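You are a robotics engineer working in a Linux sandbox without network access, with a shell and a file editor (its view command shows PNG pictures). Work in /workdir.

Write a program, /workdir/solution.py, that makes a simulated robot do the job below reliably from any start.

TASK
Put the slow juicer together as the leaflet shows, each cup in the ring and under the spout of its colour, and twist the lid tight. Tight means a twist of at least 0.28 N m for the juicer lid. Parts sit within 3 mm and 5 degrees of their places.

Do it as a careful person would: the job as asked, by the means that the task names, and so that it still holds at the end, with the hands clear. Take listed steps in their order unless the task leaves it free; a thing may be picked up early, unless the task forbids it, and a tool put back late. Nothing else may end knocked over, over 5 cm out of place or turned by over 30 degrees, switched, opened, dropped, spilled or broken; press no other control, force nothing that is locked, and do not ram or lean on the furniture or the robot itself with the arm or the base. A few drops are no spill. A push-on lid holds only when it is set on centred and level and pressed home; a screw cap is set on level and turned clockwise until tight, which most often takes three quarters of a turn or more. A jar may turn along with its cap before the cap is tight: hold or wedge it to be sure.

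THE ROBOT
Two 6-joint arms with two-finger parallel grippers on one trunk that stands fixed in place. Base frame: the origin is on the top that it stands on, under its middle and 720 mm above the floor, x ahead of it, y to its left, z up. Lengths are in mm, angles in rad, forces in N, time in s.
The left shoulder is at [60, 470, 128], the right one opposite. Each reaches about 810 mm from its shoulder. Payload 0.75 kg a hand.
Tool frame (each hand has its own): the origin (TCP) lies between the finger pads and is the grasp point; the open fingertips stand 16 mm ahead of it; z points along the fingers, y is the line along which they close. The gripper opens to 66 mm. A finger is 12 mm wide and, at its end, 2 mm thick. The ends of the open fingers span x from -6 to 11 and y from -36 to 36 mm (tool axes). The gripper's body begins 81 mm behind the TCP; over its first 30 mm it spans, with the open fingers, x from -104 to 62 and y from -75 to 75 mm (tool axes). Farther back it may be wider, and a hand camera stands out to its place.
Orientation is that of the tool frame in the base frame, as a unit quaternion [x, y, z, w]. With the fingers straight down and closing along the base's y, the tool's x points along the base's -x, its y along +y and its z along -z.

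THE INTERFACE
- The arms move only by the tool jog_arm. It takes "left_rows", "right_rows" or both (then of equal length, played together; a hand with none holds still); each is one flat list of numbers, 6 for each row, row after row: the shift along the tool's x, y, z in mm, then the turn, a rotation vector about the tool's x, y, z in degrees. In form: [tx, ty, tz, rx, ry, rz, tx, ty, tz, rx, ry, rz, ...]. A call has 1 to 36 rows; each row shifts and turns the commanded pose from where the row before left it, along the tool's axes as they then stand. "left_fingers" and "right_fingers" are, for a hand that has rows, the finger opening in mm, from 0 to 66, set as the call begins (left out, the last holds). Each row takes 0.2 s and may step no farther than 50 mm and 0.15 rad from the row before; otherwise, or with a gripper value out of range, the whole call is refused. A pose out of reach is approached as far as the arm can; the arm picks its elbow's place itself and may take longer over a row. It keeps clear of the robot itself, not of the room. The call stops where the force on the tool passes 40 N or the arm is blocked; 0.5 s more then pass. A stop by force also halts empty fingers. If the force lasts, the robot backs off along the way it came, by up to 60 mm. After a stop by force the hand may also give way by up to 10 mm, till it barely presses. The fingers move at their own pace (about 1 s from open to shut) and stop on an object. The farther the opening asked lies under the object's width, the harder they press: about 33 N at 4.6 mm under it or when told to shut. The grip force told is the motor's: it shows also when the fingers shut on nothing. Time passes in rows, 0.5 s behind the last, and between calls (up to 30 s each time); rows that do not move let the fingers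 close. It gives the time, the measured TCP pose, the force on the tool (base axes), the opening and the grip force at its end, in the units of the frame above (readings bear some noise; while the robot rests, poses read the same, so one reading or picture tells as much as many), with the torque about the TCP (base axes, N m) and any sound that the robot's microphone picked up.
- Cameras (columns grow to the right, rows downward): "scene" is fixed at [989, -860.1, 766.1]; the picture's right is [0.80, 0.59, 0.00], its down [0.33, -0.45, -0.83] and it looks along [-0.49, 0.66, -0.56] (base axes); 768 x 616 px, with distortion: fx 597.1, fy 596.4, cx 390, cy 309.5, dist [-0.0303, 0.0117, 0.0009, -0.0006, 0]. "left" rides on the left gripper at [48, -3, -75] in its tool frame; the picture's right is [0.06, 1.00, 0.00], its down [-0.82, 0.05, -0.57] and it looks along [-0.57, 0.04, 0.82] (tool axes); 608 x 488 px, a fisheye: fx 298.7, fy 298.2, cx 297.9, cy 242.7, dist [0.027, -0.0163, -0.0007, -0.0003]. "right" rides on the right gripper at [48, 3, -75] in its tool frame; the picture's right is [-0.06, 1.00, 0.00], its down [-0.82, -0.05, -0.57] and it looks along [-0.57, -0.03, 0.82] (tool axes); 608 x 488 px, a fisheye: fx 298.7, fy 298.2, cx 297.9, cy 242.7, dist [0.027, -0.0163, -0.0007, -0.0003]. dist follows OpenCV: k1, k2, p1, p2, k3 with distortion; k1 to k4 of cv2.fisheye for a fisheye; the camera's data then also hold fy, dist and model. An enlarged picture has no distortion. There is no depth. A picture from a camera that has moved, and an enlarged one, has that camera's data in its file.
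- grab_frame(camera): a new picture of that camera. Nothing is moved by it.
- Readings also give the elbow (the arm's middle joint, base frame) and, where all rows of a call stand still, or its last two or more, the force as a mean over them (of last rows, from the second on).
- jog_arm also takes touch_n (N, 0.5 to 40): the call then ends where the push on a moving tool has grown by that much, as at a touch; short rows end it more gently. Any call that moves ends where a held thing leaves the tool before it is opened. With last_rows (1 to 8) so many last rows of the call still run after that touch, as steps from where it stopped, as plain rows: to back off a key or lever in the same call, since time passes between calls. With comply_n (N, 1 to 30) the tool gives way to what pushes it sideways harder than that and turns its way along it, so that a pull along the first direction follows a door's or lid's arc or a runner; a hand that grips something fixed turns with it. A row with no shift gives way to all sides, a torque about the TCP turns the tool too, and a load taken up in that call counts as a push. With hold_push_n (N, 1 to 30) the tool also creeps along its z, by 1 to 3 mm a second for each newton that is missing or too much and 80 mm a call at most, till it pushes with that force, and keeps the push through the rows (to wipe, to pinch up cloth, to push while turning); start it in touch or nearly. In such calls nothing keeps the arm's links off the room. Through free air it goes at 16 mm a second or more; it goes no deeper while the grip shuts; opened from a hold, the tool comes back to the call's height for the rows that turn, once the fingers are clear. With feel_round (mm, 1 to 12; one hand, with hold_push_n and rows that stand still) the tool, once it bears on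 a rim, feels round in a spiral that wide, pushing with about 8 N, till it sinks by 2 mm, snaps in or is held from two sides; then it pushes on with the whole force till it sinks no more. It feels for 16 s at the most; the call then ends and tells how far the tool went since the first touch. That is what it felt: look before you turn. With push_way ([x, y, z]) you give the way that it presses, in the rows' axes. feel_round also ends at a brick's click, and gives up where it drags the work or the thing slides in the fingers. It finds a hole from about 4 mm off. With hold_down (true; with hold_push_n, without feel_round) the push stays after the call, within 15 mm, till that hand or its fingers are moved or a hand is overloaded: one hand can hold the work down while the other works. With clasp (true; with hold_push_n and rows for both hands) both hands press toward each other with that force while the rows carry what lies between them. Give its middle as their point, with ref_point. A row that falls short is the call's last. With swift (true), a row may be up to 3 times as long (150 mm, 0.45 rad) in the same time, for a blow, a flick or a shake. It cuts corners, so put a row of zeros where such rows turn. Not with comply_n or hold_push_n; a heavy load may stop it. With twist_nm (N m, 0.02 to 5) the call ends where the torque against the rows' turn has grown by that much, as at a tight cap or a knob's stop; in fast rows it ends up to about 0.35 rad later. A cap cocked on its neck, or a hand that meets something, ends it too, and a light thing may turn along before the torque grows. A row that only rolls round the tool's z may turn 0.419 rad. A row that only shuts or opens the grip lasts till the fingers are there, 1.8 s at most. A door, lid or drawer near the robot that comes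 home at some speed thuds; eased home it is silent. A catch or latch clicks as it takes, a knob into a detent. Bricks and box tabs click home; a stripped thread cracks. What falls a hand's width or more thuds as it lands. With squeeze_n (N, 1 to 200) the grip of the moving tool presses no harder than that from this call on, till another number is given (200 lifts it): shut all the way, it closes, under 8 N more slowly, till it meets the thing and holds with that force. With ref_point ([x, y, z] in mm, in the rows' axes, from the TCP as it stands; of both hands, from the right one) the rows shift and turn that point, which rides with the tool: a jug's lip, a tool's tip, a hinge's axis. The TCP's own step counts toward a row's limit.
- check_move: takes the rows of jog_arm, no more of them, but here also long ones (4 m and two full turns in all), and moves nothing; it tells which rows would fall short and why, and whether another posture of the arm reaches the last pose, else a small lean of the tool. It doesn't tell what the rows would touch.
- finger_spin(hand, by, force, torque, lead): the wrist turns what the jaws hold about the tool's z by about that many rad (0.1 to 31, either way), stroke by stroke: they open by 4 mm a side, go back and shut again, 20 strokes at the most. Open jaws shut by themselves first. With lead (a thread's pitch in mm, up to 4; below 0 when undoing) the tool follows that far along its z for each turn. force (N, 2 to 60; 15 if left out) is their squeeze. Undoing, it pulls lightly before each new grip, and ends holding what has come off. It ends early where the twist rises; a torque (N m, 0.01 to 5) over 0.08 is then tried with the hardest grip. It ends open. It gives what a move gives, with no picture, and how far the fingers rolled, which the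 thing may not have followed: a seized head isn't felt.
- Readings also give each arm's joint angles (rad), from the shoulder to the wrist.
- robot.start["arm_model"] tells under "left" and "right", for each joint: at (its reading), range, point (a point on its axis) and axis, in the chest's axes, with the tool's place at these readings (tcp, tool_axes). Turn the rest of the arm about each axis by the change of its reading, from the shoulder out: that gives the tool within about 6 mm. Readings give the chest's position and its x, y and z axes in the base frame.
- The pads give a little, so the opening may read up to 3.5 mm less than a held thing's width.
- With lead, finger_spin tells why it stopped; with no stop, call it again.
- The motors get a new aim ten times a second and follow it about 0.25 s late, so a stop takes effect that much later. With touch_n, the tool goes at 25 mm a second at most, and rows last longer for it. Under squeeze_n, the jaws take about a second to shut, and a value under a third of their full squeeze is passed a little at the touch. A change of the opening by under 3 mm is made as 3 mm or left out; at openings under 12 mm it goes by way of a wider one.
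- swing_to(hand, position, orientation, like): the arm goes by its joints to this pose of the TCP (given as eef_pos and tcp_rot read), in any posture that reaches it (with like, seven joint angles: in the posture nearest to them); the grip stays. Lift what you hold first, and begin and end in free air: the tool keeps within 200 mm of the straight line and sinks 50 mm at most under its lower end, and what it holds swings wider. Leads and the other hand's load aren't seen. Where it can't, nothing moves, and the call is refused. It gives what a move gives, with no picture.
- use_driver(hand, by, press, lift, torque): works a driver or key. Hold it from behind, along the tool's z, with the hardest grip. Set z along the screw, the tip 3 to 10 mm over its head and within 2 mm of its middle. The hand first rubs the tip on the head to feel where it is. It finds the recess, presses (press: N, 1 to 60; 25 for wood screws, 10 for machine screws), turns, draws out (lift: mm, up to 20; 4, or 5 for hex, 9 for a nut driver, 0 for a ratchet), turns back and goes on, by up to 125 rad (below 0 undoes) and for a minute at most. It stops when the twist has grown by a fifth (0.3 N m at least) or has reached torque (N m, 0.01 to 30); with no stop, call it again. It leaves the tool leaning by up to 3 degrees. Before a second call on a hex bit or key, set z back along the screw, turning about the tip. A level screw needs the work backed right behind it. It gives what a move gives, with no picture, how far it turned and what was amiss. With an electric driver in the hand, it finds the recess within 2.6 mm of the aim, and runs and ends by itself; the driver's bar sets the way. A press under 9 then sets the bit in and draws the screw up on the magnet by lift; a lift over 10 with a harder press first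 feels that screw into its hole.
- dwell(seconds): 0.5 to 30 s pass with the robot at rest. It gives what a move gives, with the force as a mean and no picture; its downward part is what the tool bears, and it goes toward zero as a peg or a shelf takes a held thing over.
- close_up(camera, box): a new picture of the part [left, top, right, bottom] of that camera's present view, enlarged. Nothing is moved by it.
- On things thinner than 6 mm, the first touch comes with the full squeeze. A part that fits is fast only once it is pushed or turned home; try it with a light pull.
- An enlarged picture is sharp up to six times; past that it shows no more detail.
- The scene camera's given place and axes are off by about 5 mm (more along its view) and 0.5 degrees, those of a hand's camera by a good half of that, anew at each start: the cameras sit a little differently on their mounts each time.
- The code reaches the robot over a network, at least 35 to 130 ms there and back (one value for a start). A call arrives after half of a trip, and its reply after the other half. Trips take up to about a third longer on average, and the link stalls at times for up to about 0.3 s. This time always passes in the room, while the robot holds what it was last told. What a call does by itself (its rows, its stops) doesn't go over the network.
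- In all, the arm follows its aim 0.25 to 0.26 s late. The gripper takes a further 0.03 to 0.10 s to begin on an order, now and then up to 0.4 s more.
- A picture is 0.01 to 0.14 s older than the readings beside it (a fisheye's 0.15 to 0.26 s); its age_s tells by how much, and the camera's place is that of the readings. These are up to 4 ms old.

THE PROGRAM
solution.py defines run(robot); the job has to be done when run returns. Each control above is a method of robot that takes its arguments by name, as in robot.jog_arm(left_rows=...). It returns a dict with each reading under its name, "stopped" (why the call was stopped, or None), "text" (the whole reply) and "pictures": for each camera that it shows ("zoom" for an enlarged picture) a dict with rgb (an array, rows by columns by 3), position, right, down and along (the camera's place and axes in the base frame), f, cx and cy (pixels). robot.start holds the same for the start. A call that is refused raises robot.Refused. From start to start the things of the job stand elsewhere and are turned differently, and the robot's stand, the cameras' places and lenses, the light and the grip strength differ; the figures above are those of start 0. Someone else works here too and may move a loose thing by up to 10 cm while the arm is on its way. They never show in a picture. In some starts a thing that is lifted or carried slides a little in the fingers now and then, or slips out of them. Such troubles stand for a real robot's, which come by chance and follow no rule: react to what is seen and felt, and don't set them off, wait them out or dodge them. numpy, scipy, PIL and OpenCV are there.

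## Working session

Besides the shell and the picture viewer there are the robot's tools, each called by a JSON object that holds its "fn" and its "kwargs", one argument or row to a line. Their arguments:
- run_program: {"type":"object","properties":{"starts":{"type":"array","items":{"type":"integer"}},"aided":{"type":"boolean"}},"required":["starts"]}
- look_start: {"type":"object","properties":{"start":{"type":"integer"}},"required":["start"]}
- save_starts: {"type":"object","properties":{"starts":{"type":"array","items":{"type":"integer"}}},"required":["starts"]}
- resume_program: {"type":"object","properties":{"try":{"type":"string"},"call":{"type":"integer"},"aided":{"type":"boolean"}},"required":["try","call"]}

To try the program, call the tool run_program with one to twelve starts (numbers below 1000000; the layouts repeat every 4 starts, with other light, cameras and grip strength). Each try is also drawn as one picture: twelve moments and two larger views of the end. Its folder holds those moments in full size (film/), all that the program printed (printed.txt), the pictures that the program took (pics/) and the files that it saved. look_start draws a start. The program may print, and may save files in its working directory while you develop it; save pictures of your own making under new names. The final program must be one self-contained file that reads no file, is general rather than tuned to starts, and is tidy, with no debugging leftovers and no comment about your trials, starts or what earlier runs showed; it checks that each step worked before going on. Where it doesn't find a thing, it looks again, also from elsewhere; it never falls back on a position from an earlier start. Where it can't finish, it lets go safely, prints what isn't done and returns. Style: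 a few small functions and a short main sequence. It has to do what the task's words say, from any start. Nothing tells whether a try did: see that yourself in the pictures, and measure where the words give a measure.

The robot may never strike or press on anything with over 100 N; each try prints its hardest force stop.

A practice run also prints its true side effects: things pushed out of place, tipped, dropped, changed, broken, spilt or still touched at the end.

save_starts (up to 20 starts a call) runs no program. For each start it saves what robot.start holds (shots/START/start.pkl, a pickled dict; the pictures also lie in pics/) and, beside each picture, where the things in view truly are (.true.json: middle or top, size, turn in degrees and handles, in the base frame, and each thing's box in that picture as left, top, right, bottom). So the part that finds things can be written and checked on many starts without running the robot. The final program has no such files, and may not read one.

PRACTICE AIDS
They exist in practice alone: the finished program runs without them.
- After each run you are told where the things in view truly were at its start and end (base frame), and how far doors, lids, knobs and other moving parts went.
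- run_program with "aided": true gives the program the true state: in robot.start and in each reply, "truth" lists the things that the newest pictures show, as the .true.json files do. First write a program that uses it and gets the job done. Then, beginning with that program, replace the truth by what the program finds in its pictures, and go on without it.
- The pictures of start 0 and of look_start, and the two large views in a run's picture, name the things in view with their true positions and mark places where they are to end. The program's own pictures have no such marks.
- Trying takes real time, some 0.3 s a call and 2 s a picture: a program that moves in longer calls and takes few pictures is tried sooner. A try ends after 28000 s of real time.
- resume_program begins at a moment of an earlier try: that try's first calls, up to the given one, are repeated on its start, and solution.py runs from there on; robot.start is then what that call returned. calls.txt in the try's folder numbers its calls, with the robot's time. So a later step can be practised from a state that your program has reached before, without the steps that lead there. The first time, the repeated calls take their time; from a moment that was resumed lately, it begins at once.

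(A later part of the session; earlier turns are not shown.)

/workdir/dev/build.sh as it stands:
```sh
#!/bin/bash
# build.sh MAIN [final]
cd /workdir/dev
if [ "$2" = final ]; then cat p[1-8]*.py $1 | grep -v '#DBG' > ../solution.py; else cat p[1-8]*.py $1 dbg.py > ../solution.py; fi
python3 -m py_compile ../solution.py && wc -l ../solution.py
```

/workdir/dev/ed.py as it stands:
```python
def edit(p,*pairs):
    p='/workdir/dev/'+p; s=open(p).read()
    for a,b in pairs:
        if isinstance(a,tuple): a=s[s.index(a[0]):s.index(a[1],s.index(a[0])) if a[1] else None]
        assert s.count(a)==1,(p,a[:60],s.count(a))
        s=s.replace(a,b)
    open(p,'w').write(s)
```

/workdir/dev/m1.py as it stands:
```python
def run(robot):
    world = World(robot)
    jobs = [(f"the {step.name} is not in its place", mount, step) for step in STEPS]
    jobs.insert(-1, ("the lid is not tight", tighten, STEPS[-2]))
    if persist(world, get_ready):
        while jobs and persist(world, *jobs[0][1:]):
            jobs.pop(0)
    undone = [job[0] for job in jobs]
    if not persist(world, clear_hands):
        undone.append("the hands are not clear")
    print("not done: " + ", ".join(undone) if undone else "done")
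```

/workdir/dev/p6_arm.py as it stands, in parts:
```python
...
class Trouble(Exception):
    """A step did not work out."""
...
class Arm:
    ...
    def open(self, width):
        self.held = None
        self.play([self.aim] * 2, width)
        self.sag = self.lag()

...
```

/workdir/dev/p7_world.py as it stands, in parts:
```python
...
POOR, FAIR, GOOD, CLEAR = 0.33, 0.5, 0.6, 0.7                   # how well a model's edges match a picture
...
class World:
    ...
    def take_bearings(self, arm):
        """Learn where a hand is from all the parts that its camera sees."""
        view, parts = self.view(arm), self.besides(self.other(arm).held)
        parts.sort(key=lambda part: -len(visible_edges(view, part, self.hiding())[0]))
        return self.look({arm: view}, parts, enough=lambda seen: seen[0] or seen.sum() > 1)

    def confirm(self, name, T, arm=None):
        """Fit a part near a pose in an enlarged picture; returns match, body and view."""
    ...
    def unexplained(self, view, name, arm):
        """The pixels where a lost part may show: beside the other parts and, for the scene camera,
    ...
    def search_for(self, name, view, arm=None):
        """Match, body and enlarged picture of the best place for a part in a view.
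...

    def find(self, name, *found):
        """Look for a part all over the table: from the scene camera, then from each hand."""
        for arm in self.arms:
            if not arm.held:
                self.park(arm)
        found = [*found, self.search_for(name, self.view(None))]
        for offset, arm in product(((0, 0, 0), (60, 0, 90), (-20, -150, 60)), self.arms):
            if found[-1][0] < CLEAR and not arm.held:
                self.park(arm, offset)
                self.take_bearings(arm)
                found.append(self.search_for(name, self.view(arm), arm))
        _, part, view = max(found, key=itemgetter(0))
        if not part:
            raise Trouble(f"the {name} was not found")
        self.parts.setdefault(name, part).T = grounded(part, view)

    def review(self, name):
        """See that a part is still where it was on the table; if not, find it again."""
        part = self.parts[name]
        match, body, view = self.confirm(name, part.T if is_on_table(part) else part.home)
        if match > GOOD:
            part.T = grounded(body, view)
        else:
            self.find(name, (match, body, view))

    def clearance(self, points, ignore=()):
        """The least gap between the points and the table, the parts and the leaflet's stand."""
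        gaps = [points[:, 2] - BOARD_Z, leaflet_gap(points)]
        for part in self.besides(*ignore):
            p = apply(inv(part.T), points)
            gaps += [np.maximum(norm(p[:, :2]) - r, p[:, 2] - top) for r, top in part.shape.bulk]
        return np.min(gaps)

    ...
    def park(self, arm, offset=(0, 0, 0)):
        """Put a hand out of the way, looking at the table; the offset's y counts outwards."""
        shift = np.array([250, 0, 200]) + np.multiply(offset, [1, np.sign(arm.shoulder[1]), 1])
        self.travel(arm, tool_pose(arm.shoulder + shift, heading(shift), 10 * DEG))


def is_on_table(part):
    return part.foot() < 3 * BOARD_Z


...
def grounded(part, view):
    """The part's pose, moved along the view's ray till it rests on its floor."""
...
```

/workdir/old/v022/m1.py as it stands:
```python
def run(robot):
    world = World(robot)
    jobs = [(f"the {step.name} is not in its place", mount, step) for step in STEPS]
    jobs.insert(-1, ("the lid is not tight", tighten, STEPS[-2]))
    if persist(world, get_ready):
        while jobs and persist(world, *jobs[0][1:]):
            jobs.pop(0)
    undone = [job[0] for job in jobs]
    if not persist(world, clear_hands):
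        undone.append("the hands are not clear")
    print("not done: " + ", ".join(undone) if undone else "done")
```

```bash
cd /workdir && cat dev/p6_arm.py && cat dev/dbg.py dev/summ.sh dev/seg.sh
```

```text
# ---------------------------------------------------------------- arms

PAD = np.array([3.0, 0.0, 4.0])                                 # middle of the pads, in the tool frame
PLAY = np.array([0.004, 0.012, 0.008, 0.001, 0.001, 0.001])     # how far friction holds each joint back


class Trouble(Exception):
    """A step did not work out."""


def tool_pose(point, azimuth, tilt):
    """Pads at a point and closing level; the fingers lean from straight down towards `azimuth`."""
    return pose(point, azimuth * UP) @ pose(turn=(0, np.pi - tilt, 0)) @ pose(-PAD)


def distance(a, b):
    """How far apart two poses are; a degree counts as 5 mm."""
    return max(norm(b[:3, 3] - a[:3, 3]), norm(rotvec(inv(a) @ b)) / DEG * 5)


def eased(count):
    share = np.arange(1, count + 1) / count
    return 0.4 * share + 0.3 * (1 - np.cos(np.pi * share))


def straight(a, b, pace):
    """Poses from a to b, about `pace` mm apart."""
    turn, shift = rotvec(b @ inv(a)), b[:3, 3] - a[:3, 3]
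    return [about(a[:3, 3], s * turn, s * shift) @ a for s in eased(int(distance(a, b) / pace) + 1)]


class Arm:
    """One arm.  `aim` is the commanded pose, `read` the pose that the motors tell, and `tool` the
    true pose as far as the pictures have shown it.  `sag` is the joints' lag in free air."""

    def __init__(self, robot, side):
        self.robot, self.side = robot, side
        model = robot.start["arm_model"][side]
        shoulder, elbow, wrist = np.array(model["point"])[[1, 3, 5]]
        self.shoulder = shoulder + robot.start["chest position"]
        self.upper, self.fore = norm(elbow - shoulder), norm(wrist - elbow)
        self.hand = norm(model["tcp"] - wrist)
        ahead = (elbow - shoulder)[:2] @ unit((wrist - shoulder)[:2])
        self.crook = np.arctan2(ahead, (elbow - shoulder)[2]) - model["at"][1]
        self.limits = np.delete(model["range"], 2, axis=0)
        self.grasp, self.held, self.in_hand = None, None, None
        self.slack, self.sag = np.zeros(6), np.zeros(6)
        self.matrix, self.pull, self.rest = np.eye(18), np.zeros(18), np.eye(4)
        self.take(robot.start)
        self.aim, self.seen = self.read.copy(), np.eye(4)
        self.mount = self.camera = inv(self.read) @ View(robot.start["pictures"][side]).T

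    def take(self, reply):
        self.width, self.angles = reply[self.side + "_width"], list(reply[self.side + "_joint angles"])
        self.force = np.array(reply[self.side + "_contact_force"])  #DBG
        self.torque = np.array(reply[self.side + "_ft_torque"])
        turn = Rotation.from_quat(reply[self.side + "_tcp_rot"]).as_rotvec()
        self.stand_at(pose(reply[self.side + "_eef_pos"], turn))

    def stand_at(self, read):
        self.read, self.tool = read, read @ self.error(read)
        if self.held:
            self.held.T = self.tool @ self.in_hand

    def flaws(self, T):
        """How the tool would be off at T by a usual error of each joint, its base and its mount."""
        q = self.joints(T)
        moved = [self.forward(q + turn) for turn in np.diag([0.02, 0.02, 0.02, 0.03, 0.03, 0.05])]
        moved += [motion(numbers) @ T for numbers in np.diag([6, 6, 3, 0.3, 0.3, 0.3])]
        moved += [T @ motion(numbers) for numbers in np.diag([2, 2, 2, 1, 1, 1])]
        return np.column_stack([twist(inv(self.forward(q)) @ other) for other in moved])

    def error(self, T):
        """Where the tool is expected to be, seen from the pose T that the motors tell."""
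        return motion(self.flaws(T) @ np.linalg.solve(self.matrix, self.pull)) @ self.rest

    def learn(self, tool):
        """Take in the true pose of the tool, as pictures have shown it."""
        weight = min(distance(self.seen, self.read) / 150, 1) / np.array([2, 2, 2, 0.5, 0.5, 0.5]) ** 2
        flaws, error = self.flaws(self.read), inv(self.read) @ tool
        self.matrix = self.matrix + flaws.T * weight @ flaws
        self.pull = self.pull + flaws.T * weight @ twist(error)
        self.rest = self.rest @ inv(self.error(self.read)) @ error
        self.tool, self.seen = tool, self.read

    @property
    def doubt(self):
        """By how many mm `tool` may be off: it grows with the way gone since the last look."""
        return min(0.5 + 0.025 * distance(self.seen, self.read), 6)

    def forward(self, q):
        waist = Rotation.from_rotvec(q[0] * UP)
        fore = waist * Rotation.from_rotvec((0, q[1] + q[2], 0))
        hand = fore * Rotation.from_euler("ZYZ", q[3:])
        upper = waist * Rotation.from_rotvec((0, q[1] + self.crook, 0))
        reach = upper.apply(self.upper * UP) + fore.apply(self.fore * UP) + hand.apply(self.hand * UP)
        return pose(self.shoulder + reach, hand.as_rotvec())

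    def wrist(self, T):
        return T[:3, 3] - self.hand * T[:3, 2] - self.shoulder

    def joints(self, T):
        """Joint angles for a tool pose; the wrist always bends the same way, so it never flips."""
        wrist = self.wrist(T)
        span = min(norm(wrist), self.upper + self.fore - 0.01)
        rise, bend = (np.arccos(np.clip((a * a + span * span - b * b) / (2 * a * span), -1, 1))
                      for a, b in ((self.upper, self.fore), (self.fore, self.upper)))
        line = np.arctan2(norm(wrist[:2]), wrist[2])
        R = Rotation.from_euler("ZY", (heading(wrist), line + bend)).as_matrix().T @ T[:3, :3]
        return np.array([heading(wrist), line - rise - self.crook, rise + bend + self.crook,
                         heading(R[:, 2]), lean(R), np.arctan2(R[2, 1], -R[2, 0])])

    def strain(self, T):
        """How awkward a tool pose is: 0 if easy, 1 or more at the edge of the reach."""
        q = self.joints(T)
        stretch = (norm(self.wrist(T)) - self.upper - self.fore + 70) / 45
        margin = np.minimum(q - self.limits[:, 0], self.limits[:, 1] - q).min()
        return max(0, stretch) ** 2 + max(0, 1.6 - margin / 0.3) ** 2 + max(0, 2 - q[4] / 0.25) ** 2

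    def reaches(self, T):
        q = self.joints(T)
        return (norm(self.wrist(T)) < self.upper + self.fore - 2
                and (q > self.limits[:, 0]).all() and (q < self.limits[:, 1]).all())

    def drawn_in(self, T):
        """A tool pose, shifted towards the shoulder if the arm would have to stretch right out."""
        return pose(unit(self.wrist(T)) * min(0, self.upper + self.fore - 8 - norm(self.wrist(T)))) @ T

    def slack_after(self, aims):
        """On which side of its play (-1 to 1) each joint is driven after these commanded poses."""
        slack = self.slack
        for turn in np.diff([self.joints(T) for T in [self.aim, *aims]], axis=0):
            slack = np.clip(slack + turn / PLAY, -1, 1)
        return slack

    def lag(self):
        """How far the joints trail their command, apart from their play."""
        return self.joints(self.aim) - self.joints(self.read) - self.slack * PLAY

    def eased_aim(self, push):
        """The commanded joints, taken back till they lie no more than `push` mm beyond an obstacle."""
        load = self.lag() - self.sag
        beyond = distance(self.read, self.forward(self.joints(self.read) + load))
        return self.joints(self.aim) - load * (1 - push / max(beyond, push))

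    def play(self, aims, fingers=None, may_stop=False, **options):
        """Run through commanded poses; returns why the arm stopped early, if it may."""
        if not all(map(self.reaches, aims)):
            raise Trouble(f"a place is out of the {self.side} arm's reach")
        if fingers is not None:
            options[self.side + "_fingers"] = float(fingers)
        aims = [T for a, b in zip([self.aim, *aims], aims)
                for T in (straight(a, b, 28) if distance(a, b) > 40 else [b])]
        for first in range(0, len(aims), 36):
            poses = [self.aim, *aims[first:first + 36]]
            rows = np.ravel([twist(inv(a) @ b) for a, b in zip(poses, poses[1:])])
            reply = self.robot.jog_arm(**{self.side + "_rows": rows.round(4).tolist()}, **options)
            self.take(reply)
            self.slack = self.slack_after(poses) * (not reply["stopped"])
            self.aim = self.read.copy() if reply["stopped"] else poses[-1]
            if reply["stopped"] and not may_stop:
                raise Trouble(reply["stopped"])
            if reply["stopped"]:
                return reply["stopped"]
        return None

    def reset_aim(self):
        """In free air: command a pose outright, since stops and contacts shift the commanded one."""
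        self.aim = raised(self.read, 8)
        self.take(self.robot.swing_to(
            hand=self.side, position=self.aim[:3, 3].tolist(), like=self.angles,
            orientation=Rotation.from_matrix(self.aim[:3, :3]).as_quat().tolist()))
        self.sag = self.lag()

    def relax(self):
        """Take all push off what the hand bears on."""
        self.play(straight(self.aim, self.forward(self.joints(self.read) + self.sag), 4))
        self.slack = np.zeros(6)

    def shut(self):
        self.play([self.aim] * 2, 0)

    def open(self, width):
        self.held = None
        self.play([self.aim] * 2, width)
        self.sag = self.lag()

    def sweep(self, a, b, pace):
        """Poses from a to b with all joints turning evenly."""
        first = self.joints(a)
        turn = self.joints(b) - first
        coarse = [self.forward(first + s * turn) for s in np.linspace(0, 1, 9)]
        count = 8 * max(distance(p, q) for p, q in zip(coarse, coarse[1:])) / pace
        return [self.forward(first + s * turn) for s in eased(int(count) + 1)]

    def follow(self, path, press=0, **options):
        """Run through true poses of the tool, aiming off for the known errors, sag and friction,
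        and `press` mm lower."""
        q, path = self.joints(self.read), [raised(T, -press) for T in path]
        lag, slack, aims = self.eased_aim(4) - q - self.slack * PLAY, self.slack, []
        errors = [self.error(self.read), self.error(path[-1])]
        for share, T in zip(np.arange(1, len(path) + 1) / len(path), path):
            before = q
            q = self.joints(T @ inv(errors[0] @ motion(share * twist(inv(errors[0]) @ errors[1]))))
            slack = np.clip(slack + (q - before) / 0.002, -1, 1)
            aims.append(self.forward(q + lag + slack * PLAY))
        if not all(map(self.reaches, path)):
            raise Trouble(f"a place is out of the {self.side} arm's reach")
        stopped = self.play(aims, **options)
        self.sag = self.sag if press else self.lag()
        return stopped

    def miss(self, T, goal, leeway):
        """By how many leeways a tool pose is off, where it matters: at the held part or the pads."""
        point = apply(self.in_hand, self.held.shape.fit_height * UP) if self.held else PAD
        return np.r_[apply(T, point) - apply(goal, point), rotvec(T @ inv(goal)) / DEG] / leeway

    def steer(self, goal, leeway, pace=4):
        """One short move towards a true pose.  The big joints jerk, above all when they turn back,
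        so each is left alone if the others can do the job within the leeway."""
        q, error = self.joints(self.read), self.error(goal)

        def miss(turn):
            return self.miss(self.forward(q + turn) @ error, goal, leeway)

        slopes = np.column_stack([miss(turn) - miss(0) for turn in np.eye(6) * 1e-4]) / 1e-4
        options = []
        for big in product((0, 1), repeat=3):
            used, turn = np.r_[big, 1, 1, 1], np.zeros(6)
            for _ in range(2):
                turn -= np.linalg.solve((slopes * used).T @ (slopes * used) + 400 * np.eye(6),
                                        (slopes * used).T @ miss(turn))
            cross = used * (np.sign(turn) - self.slack) * PLAY
            jerk = norm(slopes.T) * (0.0015 * used + 0.2 * abs(cross))
            options.append((norm(miss(turn)) ** 2 + norm(jerk) ** 2, turn, cross))
        _, turn, cross = min(options, key=itemgetter(0))
        start, count = self.eased_aim(14), int(distance(self.tool, goal) / pace) + 1
        self.play([self.forward(start + cross + share * turn) for share in np.arange(1, count + 1) / count])
        note("      steer", turn * 1e3, cross[:3] * 1e3, self.miss(self.tool, goal, 1), self.force)  #DBG

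    def is_at(self, goal, leeway):
        miss = self.miss(self.tool, goal, leeway)
        return max(norm(miss[:2]), abs(miss[2]), norm(miss[3:]) / 2) < 1

    def go(self, goal, leeway, pace=6):
        """Go straight to a true pose and steer till the tool is there, within the leeway."""
        if distance(self.tool, goal) > 20:
            self.follow(straight(self.tool, goal, pace))
        for _ in range(5):
            if not self.is_at(goal, leeway):
                self.steer(goal, leeway)




# ---- development only
import pickle, time, os, traceback
np.set_printoptions(precision=1,suppress=True,linewidth=220)
_LOOKS=[]; _LOG=[None]; _REC=[]; _ROB=[None]
def note(*a):
    if _LOG[0] is None: _LOG[0]=open('log.txt','w')
    r=_ROB[0]
    print(f"[{r.n if r else 0}|{r.t if r else 0:.0f}]",*[f"{x:.2f}" if isinstance(x,(float,np.floating)) else x for x in a],file=_LOG[0],flush=True)
def show(world,views,bodies,others,match,rides,freedoms,good,score):
    r=_ROB[0]; ims=[]
    for v in views.values():
        im=cv2.cvtColor(v.rgb,cv2.COLOR_RGB2BGR); k=512/im.shape[0]; im=cv2.resize(im,None,fx=k,fy=k,interpolation=cv2.INTER_AREA)[:512]
        for i,b in enumerate(bodies):
            for p in (visible_edges(v,b,list(bodies)+list(others))[1]+.5)*k-.5: cv2.circle(im,(int(p[0]*16),int(p[1]*16)),14,(255,0,255) if i==0 else (0,255,0),-1,cv2.LINE_AA,4)
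        ims.append(im)
    cv2.putText(ims[0],str(r.n),(5,25),0,0.9,(0,255,255),2)
    name=f'look{r.n:04d}'
    while os.path.exists(name+'.jpg'): name+='b'
    cv2.imwrite(name+'.jpg',np.hstack(ims),[1,88])
    b=bodies[0]; t=r.truth.get(b.name); m=r.truth.get('motor')
    pc=lambda x:'--' if np.isnan(x) else f'{x*99:.0f}'
    note(' look' if good else ' BADLOOK',b.name,f'{score:.1f}','|'.join((a.side[0] if a else 's')+':'+pc(row[0])+'/'+','.join(pc(x) for x in row[1:] if not np.isnan(x)) for a,row in zip(views,match)),
         *[np.round([norm((f.moved*f.spread)[:3]),norm((f.moved*f.spread)[3:])/DEG],1) for f in [*rides,*freedoms]],
         *(['est',np.r_[apply(b.T,[0,0,b.shape.height/2])[:2]-world.parts['motor'].T[:2,3],b.T[2,3],lean(b.T)/DEG],'TRUE',np.r_[np.subtract(t['centre'][:2],m['centre'][:2]),t['foot_top_z'][0],t.get('tilt',0)]] if t and m and 'motor' in world.parts else []))
def snapshot(world):
    return dict(parts={n:p.T for n,p in world.parts.items()},homes={n:p.home for n,p in world.parts.items()},stack=[p.name for p in world.stack],scene=world.scene.T,
            arms=[{k:v for k,v in vars(a).items() if k not in('robot','held','grasp')}|{'held':a.held and a.held.name,'grasp':a.grasp and vars(a.grasp)|{'step':a.grasp.step.name}} for a in world.arms])
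def checkpoint(world,tag,**more):
    r=_ROB[0]; note('CHECKPOINT',tag,r.n)
    pickle.dump(snapshot(world)|more|{'start':bare(r.start)},open(f'state{r.n:04d}.pkl','wb'))
_look=World.look
def look(world,views,bodies,loose=(),**kw):
    r=_ROB[0]; keys=list(views.values())
    _LOOKS.append(snapshot(world)|dict(n=r.n,kw={'key':2*('enough' in kw and bool(loose))+99*(not loose)},bodies=[b.name for b in bodies],loose=[([keys.index(m) if m in keys else m.name for m in g[0]],*g[1:]) for g in loose],
        views={a and a.side:dict(T=v.T,focal=v.focal,middle=v.middle,model=v.model,dist=v.dist,n=v.n) for a,v in views.items()},truth=dict(r.truth)))
    return _look(world,views,bodies,loose,**kw)
World.look=look
_view=World.view
def view(world,*a):
    v=_view(world,*a); v.n=_ROB[0].n; return v
World.view=view
def restore(robot,blob):
    import base64,zlib
    start,st=pickle.loads(zlib.decompress(base64.b64decode(blob)))
    for p in start['pictures'].values(): p['rgb']=np.zeros(p['rgb'],np.uint8)
    robot.start=start; robot.n=st['n']; world=World(robot)
    world.parts={n:Body(SHAPES[n],T,n) for n,T in st['parts'].items()}; world.stack=[world.parts[n] for n in st['stack']]; world.scene.T=st['scene']
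    for a,d in zip(world.arms,st['arms']): 
        vars(a).update(d); a.held=world.parts.get(d['held']); a.grasp=mkgrasp(d.get('grasp'))
        if 'sag' not in d: a.sag=a.lag()
    for n,T in st.get('homes',{}).items(): world.parts[n].home=T
    return world,st
def mkgrasp(g): return g and Grasp(**g|{'step':[s for s in STEPS if s.name==g['step']][0]})
class Spy:
    def __init__(s,r): s.r=r; s.start=r.start; s.Refused=r.Refused; s.n=0; s.t=0; s.truth={}; s.keep('start',{},r.start)
    def keep(s,k,a,o):
        s.t=o.get('time_s',s.t)
        for t in o.get('truth') or []: s.truth[t['name'].replace('juicer ','')]=t
        _REC.append((k,a,{x:({c:{y:z for y,z in p.items() if y!='rgb'} for c,p in v.items()} if x=='pictures' else v) for x,v in o.items()}))
    def __getattr__(s,k):
        def f(**a):
            o=getattr(s.r,k)(**a); s.n+=1; s.keep(k,a,o)
            if o.get('stopped'): note('STOPPED',o['stopped'])
            extra=[l for l in o['text'].split('\n') if l and not l.startswith(('left_','right_','chest','time_s','left joints','right joints','taken','truth','stops so far')) and 'times; it has' not in l and l!=o.get('stopped')]
            if extra: note('TEXT',str(extra)[:400])
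            return o
        return f
_run=run
def run(robot):
    _ROB[0]=Spy(robot)
    try: _run(_ROB[0])
    except Exception as e: note('EXC',traceback.format_exc()); print('EXC',repr(e)[:150])
    finally: pickle.dump(_REC,open('rec.pkl','wb')); pickle.dump(_LOOKS,open('looks.pkl','wb')); note('cpu',time.process_time())
def bare(o): return {x:({c:{y:z for y,z in p.items() if y!='rgb'} for c,p in v.items()} if x=='pictures' else v) for x,v in o.items()}
#!/bin/bash
# short summary of runs with prefix
for d in /workdir/runs/$1_start*; do echo "== $(basename $d) $(tail -1 $d/log.txt) badlooks $(grep -c BADLOOK $d/log.txt) linedup $(grep -c 'lined up' $d/log.txt) strokes $(grep -c '\] stroke' $d/log.txt) mingap $(grep -o 'gap [-0-9.]*' $d/log.txt | cut -d' ' -f2 | sort -n | head -1)"; grep 'TROUBLE\|TEXT\|STOPPED\|Error\|Trouble:\|Refused:' $d/log.txt | grep -v 'torque grew' | cut -c1-${2:-200} | head -${3:-8}; done
#!/bin/bash
# seg.sh RUN FROM TO : compact log between call numbers
awk -F'[][|]' -v a=$2 -v b=$3 '$2>=a && $2<=b' /workdir/runs/$1/log.txt | grep -v "${4:-steer}\|arrived\|travel" | sed 's/  */ /g; s/\[ /[/g; s/|[0-9]*\] /] /' | awk '/lower/{printf "%s ",$3; l=1; next} l{print ""; l=0} {print}' | cut -c1-${5:-190}
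```

```bash
cd /workdir && python3 - <<'E'
exec(open('dev/ed.py').read())
edit('p7_world.py',
(('    def find(self, name, *found):','    def clearance('),
'''    def find(self, name, *found):
        """Look for a part all over the table: from the scene camera, then from each hand."""
        found = [*found, self.search_for(name, self.view(None))]
        for offset, arm in product(((0, 0, 0), (60, 0, 90), (-20, -150, 60)), self.arms):
            if found[-1][0] < CLEAR:
                self.park(arm, offset)
                self.take_bearings(arm)
                found.append(self.search_for(name, self.view(arm), arm))
        _, part, view = max(found, key=itemgetter(0))
        if not part:
            raise Trouble(f"the {name} was not found")
        self.parts.setdefault(name, part).T = grounded(part, view)

    def review(self, name):
        """See that a part is still where it was on the table; if not, find it again."""
        part = self.parts[name]
        expected = part.T if is_on_table(part) else part.home
        match, body, view = self.confirm(name, expected)
        if match < GOOD:
            for arm in self.arms:
                self.park(arm)
            match, body, view = self.confirm(name, expected)
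        if match < GOOD:
            self.find(name, (match, body, view))
        else:
            part.T = grounded(body, view)

'''))
E
cat dev/ed.py; sed -n 225,262p dev/p7_world.py; grep -n "home" dev/p2_shape.py dev/p4_fit.py dev/p3_parts.py
```

```text
def edit(p,*pairs):
    p='/workdir/dev/'+p; s=open(p).read()
    for a,b in pairs:
        if isinstance(a,tuple): a=s[s.index(a[0]):s.index(a[1],s.index(a[0])) if a[1] else None]
        assert s.count(a)==1,(p,a[:60],s.count(a))
        s=s.replace(a,b)
    open(p,'w').write(s)
        part = self.parts[name]
        expected = part.T if is_on_table(part) else part.home
        match, body, view = self.confirm(name, expected)
        if match < GOOD:
            for arm in self.arms:
                self.park(arm)
            match, body, view = self.confirm(name, expected)
        if match < GOOD:
            self.find(name, (match, body, view))
        else:
            part.T = grounded(body, view)

    def clearance(self, points, ignore=()):
        """The least gap between the points and the table, the parts and the leaflet's stand."""
        gaps = [points[:, 2] - BOARD_Z, leaflet_gap(points)]
        for part in self.besides(*ignore):
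            p = apply(inv(part.T), points)
            gaps += [np.maximum(norm(p[:, :2]) - r, p[:, 2] - top) for r, top in part.shape.bulk]
        return np.min(gaps)

    def travel(self, arm, goal):
        """Take a hand to a pose, rising first as far as it has to to pass over everything."""
        goal, points, routes = arm.drawn_in(goal), hand_points(arm.width), []
        if arm.held:
            points = np.r_[points, apply(inv(arm.tool), outline(arm.held))]
        if norm(rotvec(inv(arm.aim) @ arm.read)) > 3 * DEG:
            arm.reset_aim()
        if distance(arm.tool, goal) < 25:
            return
        low, high = sorted([arm.tool[2, 3], goal[2, 3]])
        for level in np.arange(low, high + 200, 20):
            a, b = (raised(T, max(0, level - T[2, 3])) for T in (arm.tool, goal))
            a = arm.drawn_in(a)
            if arm.reaches(a) and arm.reaches(b) and arm.strain(b) < 2.5 or not routes:
                gap = min(self.clearance(apply(T, points), [arm.held]) for T in [a, *arm.sweep(a, b, 30)])
                routes.append((min(gap, 28), -level, a, b))
                if gap >= 28:
                    break
dev/p2_shape.py:96:    """A shape at the pose T; `home` is where it last stood on the table."""
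dev/p2_shape.py:99:        self.shape, self.T, self.home, self.name = shape, T, T, name
```

```bash
cd /workdir && cat dev/p1_geo.py dev/p2_shape.py dev/p3_parts.py dev/p4_fit.py
```

```text
"""Assemble the slow juicer: cups, drum, strainer, auger, lid (twisted tight), pusher.

Lengths are in mm.  A pose is a 4 x 4 matrix; a part's origin is the middle of its foot, z up.
The arms' readings are too rough for the fits, so every grasp and placement is steered by
fitting edge models of the parts to enlarged pictures of the scene camera and the hand cameras.
"""
from dataclasses import dataclass, replace
from itertools import product
from operator import itemgetter

import cv2
import numpy as np
from scipy.spatial import ConvexHull
from scipy.spatial.transform import Rotation

UP = np.array([0.0, 0.0, 1.0])
DEG = np.pi / 180


# ---------------------------------------------------------------- poses

def pose(p=(0, 0, 0), turn=(0, 0, 0)):
    T = np.eye(4)
    T[:3, :3] = Rotation.from_rotvec(turn).as_matrix()
    T[:3, 3] = p
    return T


def about(point, turn, shift=(0, 0, 0)):
    """The motion that turns about a point and then shifts."""
    return pose(np.add(point, shift), turn) @ pose(-np.asarray(point, float))


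def apply(T, points):
    return np.asarray(points, float) @ T[:3, :3].T + T[:3, 3]


def inv(T):
    return np.linalg.inv(T)


def norm(v):
    return np.linalg.norm(v, axis=-1)


def unit(v):
    return v / np.maximum(norm(v)[..., None], 1e-9)


def rotvec(T):
    return Rotation.from_matrix(T[:3, :3]).as_rotvec()


def twist(T):
    """A small motion as six numbers: mm and degrees."""
    return np.r_[T[:3, 3], rotvec(T) / DEG]


def motion(numbers):
    return pose(numbers[:3], numbers[3:] * DEG)


def heading(v):
    return np.arctan2(v[1], v[0])


def wrap(angle):
    return (angle + np.pi) % (2 * np.pi) - np.pi


def lean(T):
    return np.arccos(np.clip(T[2, 2], -1, 1))


def raised(T, height):
    return pose(height * UP) @ T


def upright(T):
    return pose(T[:3, 3], heading(T[:, 0]) * UP)


# ---------------------------------------------------------------- shapes

class Shape:
    """Edges to look for (points, tangents, cone sides) and the solids that hide edges.

    `bulk` lists the (radius, height) of cylinders that enclose it, the widest first.  A shape is
    `handed` if its turn about z matters; `orange` and `grey` are spots of those colours, and `veil`
    is what hides or pales colours.  The edge that has to fit into the part below lies at `fit_height`.
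    A shape that can fall over then leans by `lies` degrees.  The points of the shape `smooth` lie on
    a plain face."""

    def __init__(self, *bulk, handed=False, fit_height=0, lies=None, smooth=None):
        self.bulk, self.handed, self.fit_height = bulk, handed, fit_height
        self.lies, self.smooth = lies, smooth
        self.radius, self.height = (bulk[0][0], bulk[-1][1]) if bulk else (0, 0)
        self.points, self.tangents = np.zeros((0, 3)), np.zeros((0, 3))
        self.sides, self.cones, self.hulls = [], [], []
        self.orange, self.grey, self.veil = np.zeros((0, 3)), np.zeros((0, 3)), self

    def path(self, corners, spacing=3.0):
        corners = np.asarray(corners, float)
        run = np.r_[0, np.cumsum(norm(np.diff(corners, axis=0)))]
        count = max(int(run[-1] / spacing), 1)
        at = (np.arange(count) + 0.5) * run[-1] / count
        leg = np.searchsorted(run, at) - 1
        along = unit(corners[leg + 1] - corners[leg])
        self.points = np.r_[self.points, corners[leg] + along * (at - run[leg])[:, None]]
        self.tangents = np.r_[self.tangents, along]
        return self

    def circles(self, *circles, x=0.0, span=(0, 360)):
        for r, z in circles:
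            self.path(ring(r, z, x, 200, span), np.clip(r / 8, 1.5, 4))
        return self

    def walls(self, *profile):
        """Turned surfaces whose outline is an edge."""
        self.sides += [(*a, *b) for a, b in zip(profile, profile[1:])]
        return self

    def solid(self, *profile):
        """Turned surfaces that can't be seen through."""
        self.cones += [(*a, *b) for a, b in zip(profile, profile[1:])]
        return self

    def block(self, corners):
        self.hulls.append(ConvexHull(corners).equations)
        return self

    def edges(self, eye):
        """Edge points and their tangents, as seen from a point in the shape's frame."""
        points, tangents = [self.points], [self.tangents]
        for r0, z0, r1, z1 in self.sides:
            cos = (r0 + (r1 - r0) / (z1 - z0) * (eye[2] - z0)) / max(norm(eye[:2]), 1e-6)
            if abs(cos) >= 1:
                continue
            count = max(int(abs(z1 - z0) / 2.5), 1)
            share = (np.arange(count)[:, None] + 0.5) / count
            for a in heading(eye) + np.array([1, -1]) * np.arccos(cos):
                low = np.array([r0 * np.cos(a), r0 * np.sin(a), z0])
                high = np.array([r1 * np.cos(a), r1 * np.sin(a), z1])
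                points.append(low + share * (high - low))
                tangents.append(np.tile(unit(high - low), (count, 1)))
        return np.concatenate(points), np.concatenate(tangents)

    def hides(self, points, eye):
        """Which of the points lie behind the shape's solids (all in the shape's frame)."""
        far = norm(eye - points)
        ray = unit(eye - points)
        hidden = np.zeros(len(points), bool)
        with np.errstate(divide="ignore", invalid="ignore"):
            for r0, z0, r1, z1 in self.cones:
                if z0 == z1:
                    t = (z0 - points[:, 2]) / ray[:, 2]
                    r = norm(points[:, :2] + t[:, None] * ray[:, :2])
                    hidden |= (t > 1) & (t < far) & ((r - r0) * (r - r1) < 0)
                    continue
                slope = (r1 - r0) / (z1 - z0)
                r, grow = r0 + slope * (points[:, 2] - z0), slope * ray[:, 2]
                a = (ray[:, :2] ** 2).sum(1) - grow ** 2
                b = (ray[:, :2] * points[:, :2]).sum(1) - r * grow
                root = np.sqrt(b * b - a * ((points[:, :2] ** 2).sum(1) - r * r))
                for t in ((-b - root) / a, (-b + root) / a):
                    z = points[:, 2] + t * ray[:, 2]
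                    hidden |= (t > 1) & (t < far) & ((z - z0) * (z - z1) < 0)
            for faces in self.hulls:
                rate = ray @ faces[:, :3].T + 1e-12
                t = -(points @ faces[:, :3].T + faces[:, 3]) / rate
                enter = np.where(rate < 0, t, 1).max(1)
                leave = np.where(rate > 0, t, np.inf).min(1)
                hidden |= np.maximum(enter, 1) < np.minimum(leave, far)
        return hidden


class Body:
    """A shape at the pose T; `home` is where it last stood on the table."""

    def __init__(self, shape, T=None, name=""):
        self.shape, self.T, self.home, self.name = shape, T, T, name

    def foot(self):
        """The height of what it rests on."""
        return apply(self.T, self.shape.points)[:, 2].min() - self.shape.points[:, 2].min()


def box(x, y, z):
    return np.array([(a, b, c) for a in x for b in y for c in z], float)


def ring(r, z, x=0.0, count=24, span=(0, 360)):
    a = np.linspace(*span, count) * DEG
    return np.c_[x + r * np.cos(a), r * np.sin(a), z + 0 * a]


RING_X = 108.0          # the orange ring and spout lie along -x, the grey ones along +x
BOARD_Z = 8.0


def cup_shape(colour):
    shape = (Shape((29, 95), lies=88).circles((24.6, 0), (29, 95), (26.9, 95)).walls((25.6, 1), (29, 95))
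             .solid((0, 0), (24.6, 0), (25.5, 1), (28.9, 95)))
    setattr(shape, colour, np.r_[ring(26.5, 25), ring(27.5, 50), ring(28.5, 75), ring(26, 85)])
    return shape


def drum_shape():
    shape = (Shape((62, 85), handed=True)
             .circles((60.5, 0), (61.9, 85), (58.9, 85), (14.8, 14), (10.4, 14), (16.2, 4.4))
             .walls((61.9, 3), (61.9, 85)).solid((16, 4), (16, 11), (14.6, 14), (10.4, 14)))
    for way in (1, -1):
        shape.block(box((62 * way, 103 * way), (-9.6, 9.6), (4, 18)))
        shape.path(box([103 * way], (-7.4, 7.4), (6.2, 15.8))[[0, 1, 3, 2, 0]], 2)
        for _, y, z in box([0], (-9.8, 9.8), (4, 18)):
            shape.path(box((62 * way, 103 * way), [y], [z]), 2)
    shape.grey = box(range(68, 100, 5), (-4, 4), [19])
    shape.orange, shape.veil = shape.grey * [-1, 1, 1], Shape().solid((62, 0), (62, 85))
    return shape


def strainer_shape():
    return (Shape((58, 75), fit_height=66, lies=65)
            .circles((58, 75), (51, 75), (58, 66), (51, 66), (29.6, 0), (30, 8)).walls((30.5, 9), (52.3, 66))
            .solid((17, 0), (29.6, 0), (30, 8), (52.2, 66), (58, 66), (58, 75), (51, 75), (51, 66)))


def auger_shape():
    return (Shape((41, 63), (9, 85), lies=70, smooth=Shape().circles((16, 62.2), (22, 61.5), (28, 60.8)))
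            .circles((8.8, 84.3), (9, 63), (36.3, 59.9), (21, 0))
            .walls((9, 63), (9, 84)).walls((21, 0), (36.3, 59.9))
            .solid((0, 0), (21, 0), (36.3, 59.9), (9, 63), (9, 84.5), (0, 84.5)))


def lid_shape():
    return (Shape((66.5, 31), (25, 85))
            .circles((66.4, 0.2), (66.4, 12.2), (24.5, 84.9), (20.6, 84.9), (24.5, 30.2))
            .walls((24.5, 31), (24.5, 84)).walls((66.4, 0.5), (66.4, 12))
            .solid((66.3, 0.2), (66.3, 12.2)))


def pusher_shape():
    return (Shape((27, 58), (16, 84), lies=82)
            .circles((19.4, 0.7), (27, 53.6), (26.8, 57.6), (15.5, 83.3), (15.9, 73.1))
            .walls((19.6, 2), (19.6, 53)).walls((11, 60), (11, 72)).walls((16, 74), (16, 82))
            .solid((0, 0), (19.4, 0.7), (19.5, 53.6), (27, 53.6), (26.8, 57.6), (11, 58), (11, 73.1),
                   (15.9, 73.1), (15.5, 83.3), (0, 83.3)))


def motor_shape():
    shape = (Shape((69, 134), (8, 173), handed=True).circles((66.1, 11.2), (68.5, 111.8), (67.8, 124.1))
             .walls((66.2, 12), (68.4, 111)).walls((6.8, 126), (6.8, 168))
             .solid((66, 11.2), (68.3, 111.8), (67.7, 124), (0, 124)))
    for span in ((11.5, 168.5), (191.5, 348.5)):
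        shape.circles((63.35, 133.7), (67.75, 133.7), span=span)
    for x in (-RING_X, RING_X):
        shape.circles((31.1, 17.1), (27.5, 17.1), x=x)
    corner = ring(50, 11.3, 92, 7, (0, 90)) + [0, 19, 0]
    half = np.r_[corner, corner[::-1] * [-1, 1, 1]]
    shape.path(np.r_[half, half * [-1, -1, 1], half[:1]], 5)
    shape.orange, shape.grey = ring(29.3, 17, -RING_X), ring(29.3, 17, RING_X)
    return shape


def finger_edges(width):
    """The fingers' outline as their own camera sees it (tool frame)."""
    shape, y = Shape(), width / 2
    for side in ([1, 1, 1], [1, -1, 1]):
        shape.path(np.array([(9.1, y - 0.25, 16), (-0.5, y - 0.25, 16), (-19.4, y + 4.8, -40)]) * side, 1.2)
        shape.path(np.array([(9.1, y + 1.4, 16), (17.2, y + 16.7, -22)]) * side, 1.2)
    return shape


def gripper_blocks(width):
    """Corners of convex blocks that make up a gripper (tool frame); the fingers come first."""
    y = width / 2
    finger = np.r_[box((-2, 10), (y, y + 2), [16]), box((-15, 18), (y + 2, y + 18), [-22]),
                   box((-26, 24), (y + 4, y + 38), [-48]), box((-30, 28), (y + 4, y + 42), [-81])]
    return [finger, finger * [1, -1, 1], box((-30, 35), (-75, 75), (-111, -81)),
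            box((-104, -30), (-25, 25), (-125, -81)), box((35, 62), (-20, 20), (-111, -90)),
            box((-35, 35), (-40, 40), (-230, -111))]


SHAPES = {"motor": motor_shape(), "strainer": strainer_shape(), "lid": lid_shape(),
          "drum": drum_shape(), "juice cup": cup_shape("orange"), "pulp cup": cup_shape("grey"),
          "pusher": pusher_shape(), "auger": auger_shape()}


# ---------------------------------------------------------------- pictures and model fitting

class View:
    """A picture with its camera's lens and pose (x right, y down, z along)."""

    def __init__(self, picture):
        self.T = np.eye(4)
        axes = np.column_stack([picture[k] for k in ("right", "down", "along")])
        self.T[:3, :3] = Rotation.from_matrix(axes).as_matrix()
        self.T[:3, 3] = picture["position"]
        self.focal = np.array([picture["f"], picture.get("fy", picture["f"])])
        self.middle = np.array([picture["cx"], picture["cy"]])
        self.model, self.dist = picture.get("model"), picture.get("dist")
        self.rgb = np.asarray(picture["rgb"])
        self.size = np.array(self.rgb.shape[1::-1])
        self.tone = np.log(self.rgb.astype(np.float32) + 40)      # brings out dark edges
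        self.blurs, self.maps = {}, {}

    def project(self, points):
        p = (np.asarray(points, float) - self.T[:3, 3]) @ self.T[:3, :3]
        if self.model == "fisheye":
            off = np.arctan2(norm(p[..., :2]), p[..., 2])
            bent = np.minimum(off, 1.5) ** 2
            flat = unit(p[..., :2]) * (off * np.polyval([*self.dist[::-1], 1], bent))[..., None]
            return self.middle + self.focal * flat
        flat = p[..., :2] / np.maximum(p[..., 2:], 1e-3)
        if self.dist is not None:
            k1, k2, p1, p2, k3 = self.dist
            x, y = flat[..., 0], flat[..., 1]
            rr = np.minimum(x * x + y * y, 2)
            skew = np.stack([2 * p1 * x * y + p2 * (rr + 2 * x * x),
                             p1 * (rr + 2 * y * y) + 2 * p2 * x * y], -1)
            flat = flat * np.polyval([k3, k2, k1, 1], rr)[..., None] + skew
        return self.middle + self.focal * flat

    def shows(self, pixels, margin=4):
        inside = ((pixels > margin) & (pixels < self.size - 1 - margin)).all(-1)
        if self.model == "fisheye":
            inside &= norm((pixels - self.middle) / self.focal) < 1.08
        return inside

    def sample(self, pixels, blur):
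        """Blurred tones at an array (a, b, 2) of pixels."""
        level = 2 ** (round(2 * np.log2(blur)) / 2)
        if level not in self.blurs:
            self.blurs[level] = cv2.GaussianBlur(self.tone, (0, 0), level)
        return cv2.remap(self.blurs[level], pixels.astype(np.float32), None, cv2.INTER_LINEAR,
                         borderMode=cv2.BORDER_REPLICATE)

    def edge_strength(self, pixels, normals, grain):
        """How clear an edge with these normals lies within `grain` pixels of the pixels."""
        scale = 2 ** (round(2 * np.log2(max(grain, 1))) / 2)
        if scale not in self.maps:
            small = cv2.resize(self.tone, None, None, 1 / scale, 1 / scale, cv2.INTER_AREA)
            du, dv = (cv2.Sobel(cv2.GaussianBlur(small, (0, 0), 0.7), -1, *order) / 6
                      for order in ((1, 0), (0, 1)))
            rises = [norm(du * np.cos(a) + dv * np.sin(a)) for a in np.arange(8, dtype="f") * np.pi / 8]
            maps = [np.maximum(rise - rises[k - 4], 0) for k, rise in enumerate(rises)]
            maps = [m / (m + 0.08) for m in maps]
            maps = [(m + cv2.dilate(m, np.ones((3, 3)))) / 2 - cv2.GaussianBlur(m, (0, 0), 4) for m in maps]
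            self.maps[scale] = np.pad(maps, ((0, 0), (1, 1), (1, 1)))
        maps = self.maps[scale]
        way = np.rint(heading(normals.T) * 8 / np.pi).astype(int) % 8
        cells = np.clip((pixels + 0.5) / scale + 1, 0, np.array(maps.shape[:0:-1]) - 1).astype(int)
        return maps[way, cells[..., 1], cells[..., 0]]


def visible_edges(view, body, others):
    """The body's edge points that the view shows: places, pixels and normals in the picture."""
    eye = view.T[:3, 3]
    points, tangents = body.shape.edges(apply(inv(body.T), eye))
    points, tangents = apply(body.T, points), tangents @ body.T[:3, :3].T
    keep = view.shows(view.project(points))
    for other in others:
        if keep.any():
            back = inv(other.T)
            keep[keep] = ~other.shape.hides(apply(back, points[keep]), apply(back, eye))
    points, tangents = points[keep], tangents[keep]
    pixels = view.project(points)
    along = unit(view.project(points + 0.1 * tangents) - pixels)
    return points, pixels, along[:, ::-1] * [1, -1]


class Freedom:
    """Views and bodies that may move as one: by `shift` mm, and by `turn` degrees about a pivot."""

    def __init__(self, members, pivot, shift, turn):
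        self.members, self.pivot = members, np.array(pivot, float)
        self.spread = np.r_[np.ones(3) * shift, np.ones(3) * turn * DEG]
        self.moved = np.zeros(6)

    def flow(self, view, body, points, lens):
        """How the body's points move in the picture, for each of the six ways to move."""
        sign = (body in self.members) - (view in self.members)
        turning = np.cross((points - self.pivot)[:, None], lens)
        return sign * np.concatenate([lens, turning], 2) * self.spread

    def move(self, amount):
        step = amount * self.spread
        for member in self.members:
            member.T = about(self.pivot, step[3:], step[:3]) @ member.T
        self.pivot, self.moved = self.pivot + step[:3], self.moved + amount


class Sighting:
    """A body's edges in a view; `zoom` is in pixels per mm, `flow` in pixels per freedom."""

    def __init__(self, view, body, others, freedoms):
        self.view, self.body = view, body
        points, self.pixels, self.normals = visible_edges(view, body, others)
        lens = np.stack([(view.project(points + 0.1 * axis) - self.pixels) / 0.1 for axis in np.eye(3)], 2)
        self.count = len(points)
        self.zoom = np.median(norm(lens)) if self.count else 0
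        self.flow = np.concatenate([lens[..., :0]] + [f.flow(view, body, points, lens) for f in freedoms], 2)

    def crossings(self, step):
        """Place (in steps) and strength of the picture's edges across each of the model's points."""
        ticks = np.arange(-9, 10)
        across = self.pixels[:, None] + self.normals[:, None] * step * ticks[:, None]
        along = (self.normals[:, ::-1] * [1, -1])[:, None] * max(step, 1.5)
        tone = sum(self.view.sample(across + k * along, max(0.7 * step, 0.7)) for k in (-1, 0, 1)) / 3
        rise = norm(tone[:, 2:] - tone[:, :-2]) * max(1, 1 / step)
        rise /= rise + 0.08
        low, mid, high = rise[:, :-2], rise[:, 1:-1], rise[:, 2:]
        top = (mid > low) & (mid >= high) & (mid > 0.2)
        return ticks[2:-2] + top * 0.5 * (high - low) / np.maximum(2 * mid - low - high, 1e-6), top * mid

    def match(self):
        """The share of the model's points that lie on an edge; nan if it is out of sight."""
        if self.count < 24:
            return np.nan
        place, strength = self.crossings(max(self.zoom / 8, 0.5))
        return np.mean((strength * (abs(place) < 2)).max(1) > 0.25)

    def is_rough(self):
        """Whether the points lie on a fine pattern, such as the strainer's mesh, where any edge fits."""
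        if self.count < 24:
            return False
        fine, coarse = (self.view.sample(self.pixels[None], max(mm * self.zoom, 0.7)) for mm in (0.3, 1.5))
        return np.median(norm(fine - coarse)) > 0.08


def search(sightings, moved, grain, rng):
    """The best of many random moves, drawn ever closer round the best ones so far."""
    picks = [rng.permutation(s.count)[:int(5 * s.count ** 0.5)] for s in sightings]
    flow = np.concatenate([s.flow[pick] / s.zoom / grain for s, pick in zip(sightings, picks)])
    cover = np.linalg.inv(np.eye(len(moved)) + np.einsum("nia,nib->ab", flow, flow) / len(flow) / 150)
    best = 0 * moved
    for draws in (3000, 1000, 700, 700, 700):
        tries = best + rng.standard_normal((draws, len(best))) @ np.linalg.cholesky(cover).T
        tries[0] = best
        score = sum(s.view.edge_strength(s.pixels[pick] + np.tensordot(tries, s.flow[pick], (1, 2)),
                                         s.normals[pick], grain * s.zoom).sum(1)
                    for s, pick in zip(sightings, picks))
        elite = tries[np.argsort(0.002 * ((tries + moved) ** 2).sum(1) - score / len(flow))[:25]]
        best = elite[0]
        cover = 0.6 * (elite - best).T @ (elite - best) / len(elite) + 0.1 * cover
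    return best


def settle(sightings, moved, grain):
    """Least squares on the edges near the model's, in a window that narrows."""
    steps = [max(grain * s.zoom, 0.5) for s in sightings]
    place, strength = map(np.concatenate, zip(*(s.crossings(step) for s, step in zip(sightings, steps))))
    slopes = np.concatenate([np.einsum("ni,nia->na", s.normals, s.flow) / step
                             for s, step in zip(sightings, steps)])
    amount = 0 * moved
    for width in (2, 2, 1.5, 1.5, 1.2, 1.2):
        miss = place - (slopes @ amount)[:, None]
        share = strength ** 2 * np.exp(-0.5 * (miss / width) ** 2)
        share /= (share.sum(1, keepdims=True) + 0.1) * (3 * width) ** 2
        matrix = np.eye(len(amount)) + slopes.T @ (slopes * share.sum(1, keepdims=True))
        amount = amount + np.linalg.solve(matrix, slopes.T @ (share * miss).sum(1) - moved - amount)
    return amount


def grade(views, bodies, others):
    """Each body's match in each view, and one score for them all."""
    sightings = [Sighting(view, body, bodies + others, []) for view in views for body in bodies]
    match = np.array([s.match() for s in sightings])
    score = np.nan_to_num(match - 0.4) @ np.sqrt([s.count for s in sightings])
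    return match.reshape(len(views), -1), score


def fit(views, bodies, others, freedoms, reach, tries=1):
    """Move the freedoms till the bodies' edges lie on the pictures', from up to `reach` mm off.

    `others` only hide edges.  Returns the grade of the fit."""
    def move(method, *details):
        sightings = [Sighting(view, body, bodies + others, freedoms) for view in views for body in bodies]
        sightings = [s for s in sightings if s.count > 2 and s.flow.any()]
        if sightings:
            amount = method(sightings, np.concatenate([f.moved for f in freedoms]), *details)
            for freedom, part in zip(freedoms, amount.reshape(-1, 6)):
                freedom.move(part)

    movers = freedoms + [member for f in freedoms for member in f.members]
    start, results = [dict(vars(thing)) for thing in movers], []
    for seed in range(tries):
        for thing, state in zip(movers, start):
            vars(thing).update(state)
        for grain in reach / 16 / 2 ** np.arange(6):
            if grain > 0.3:
                move(search, grain, np.random.default_rng(seed))
            if grain > 0.15:
                move(settle, 0.8 * grain)
        for _ in range(2):
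            move(settle, 0.125)
        results.append((*grade(views, bodies, others), [dict(vars(thing)) for thing in movers]))
    match, score, states = max(results, key=itemgetter(1))
    for thing, state in zip(movers, states):
        vars(thing).update(state)
    return match, score
```

```bash
cd /workdir
python3 - <<'E'
exec(open('/workdir/dev/ed.py').read())
edit('dbg.py',("world.scene.T=st['scene']\n","world.scene.T=st['scene']; world.surveyed=None\n"))
E
dev/build.sh m1.py && mkdir -p old/v028 && cp dev/p*.py dev/m1.py dev/dbg.py old/v028/
```

```text
1684 ../solution.py
```

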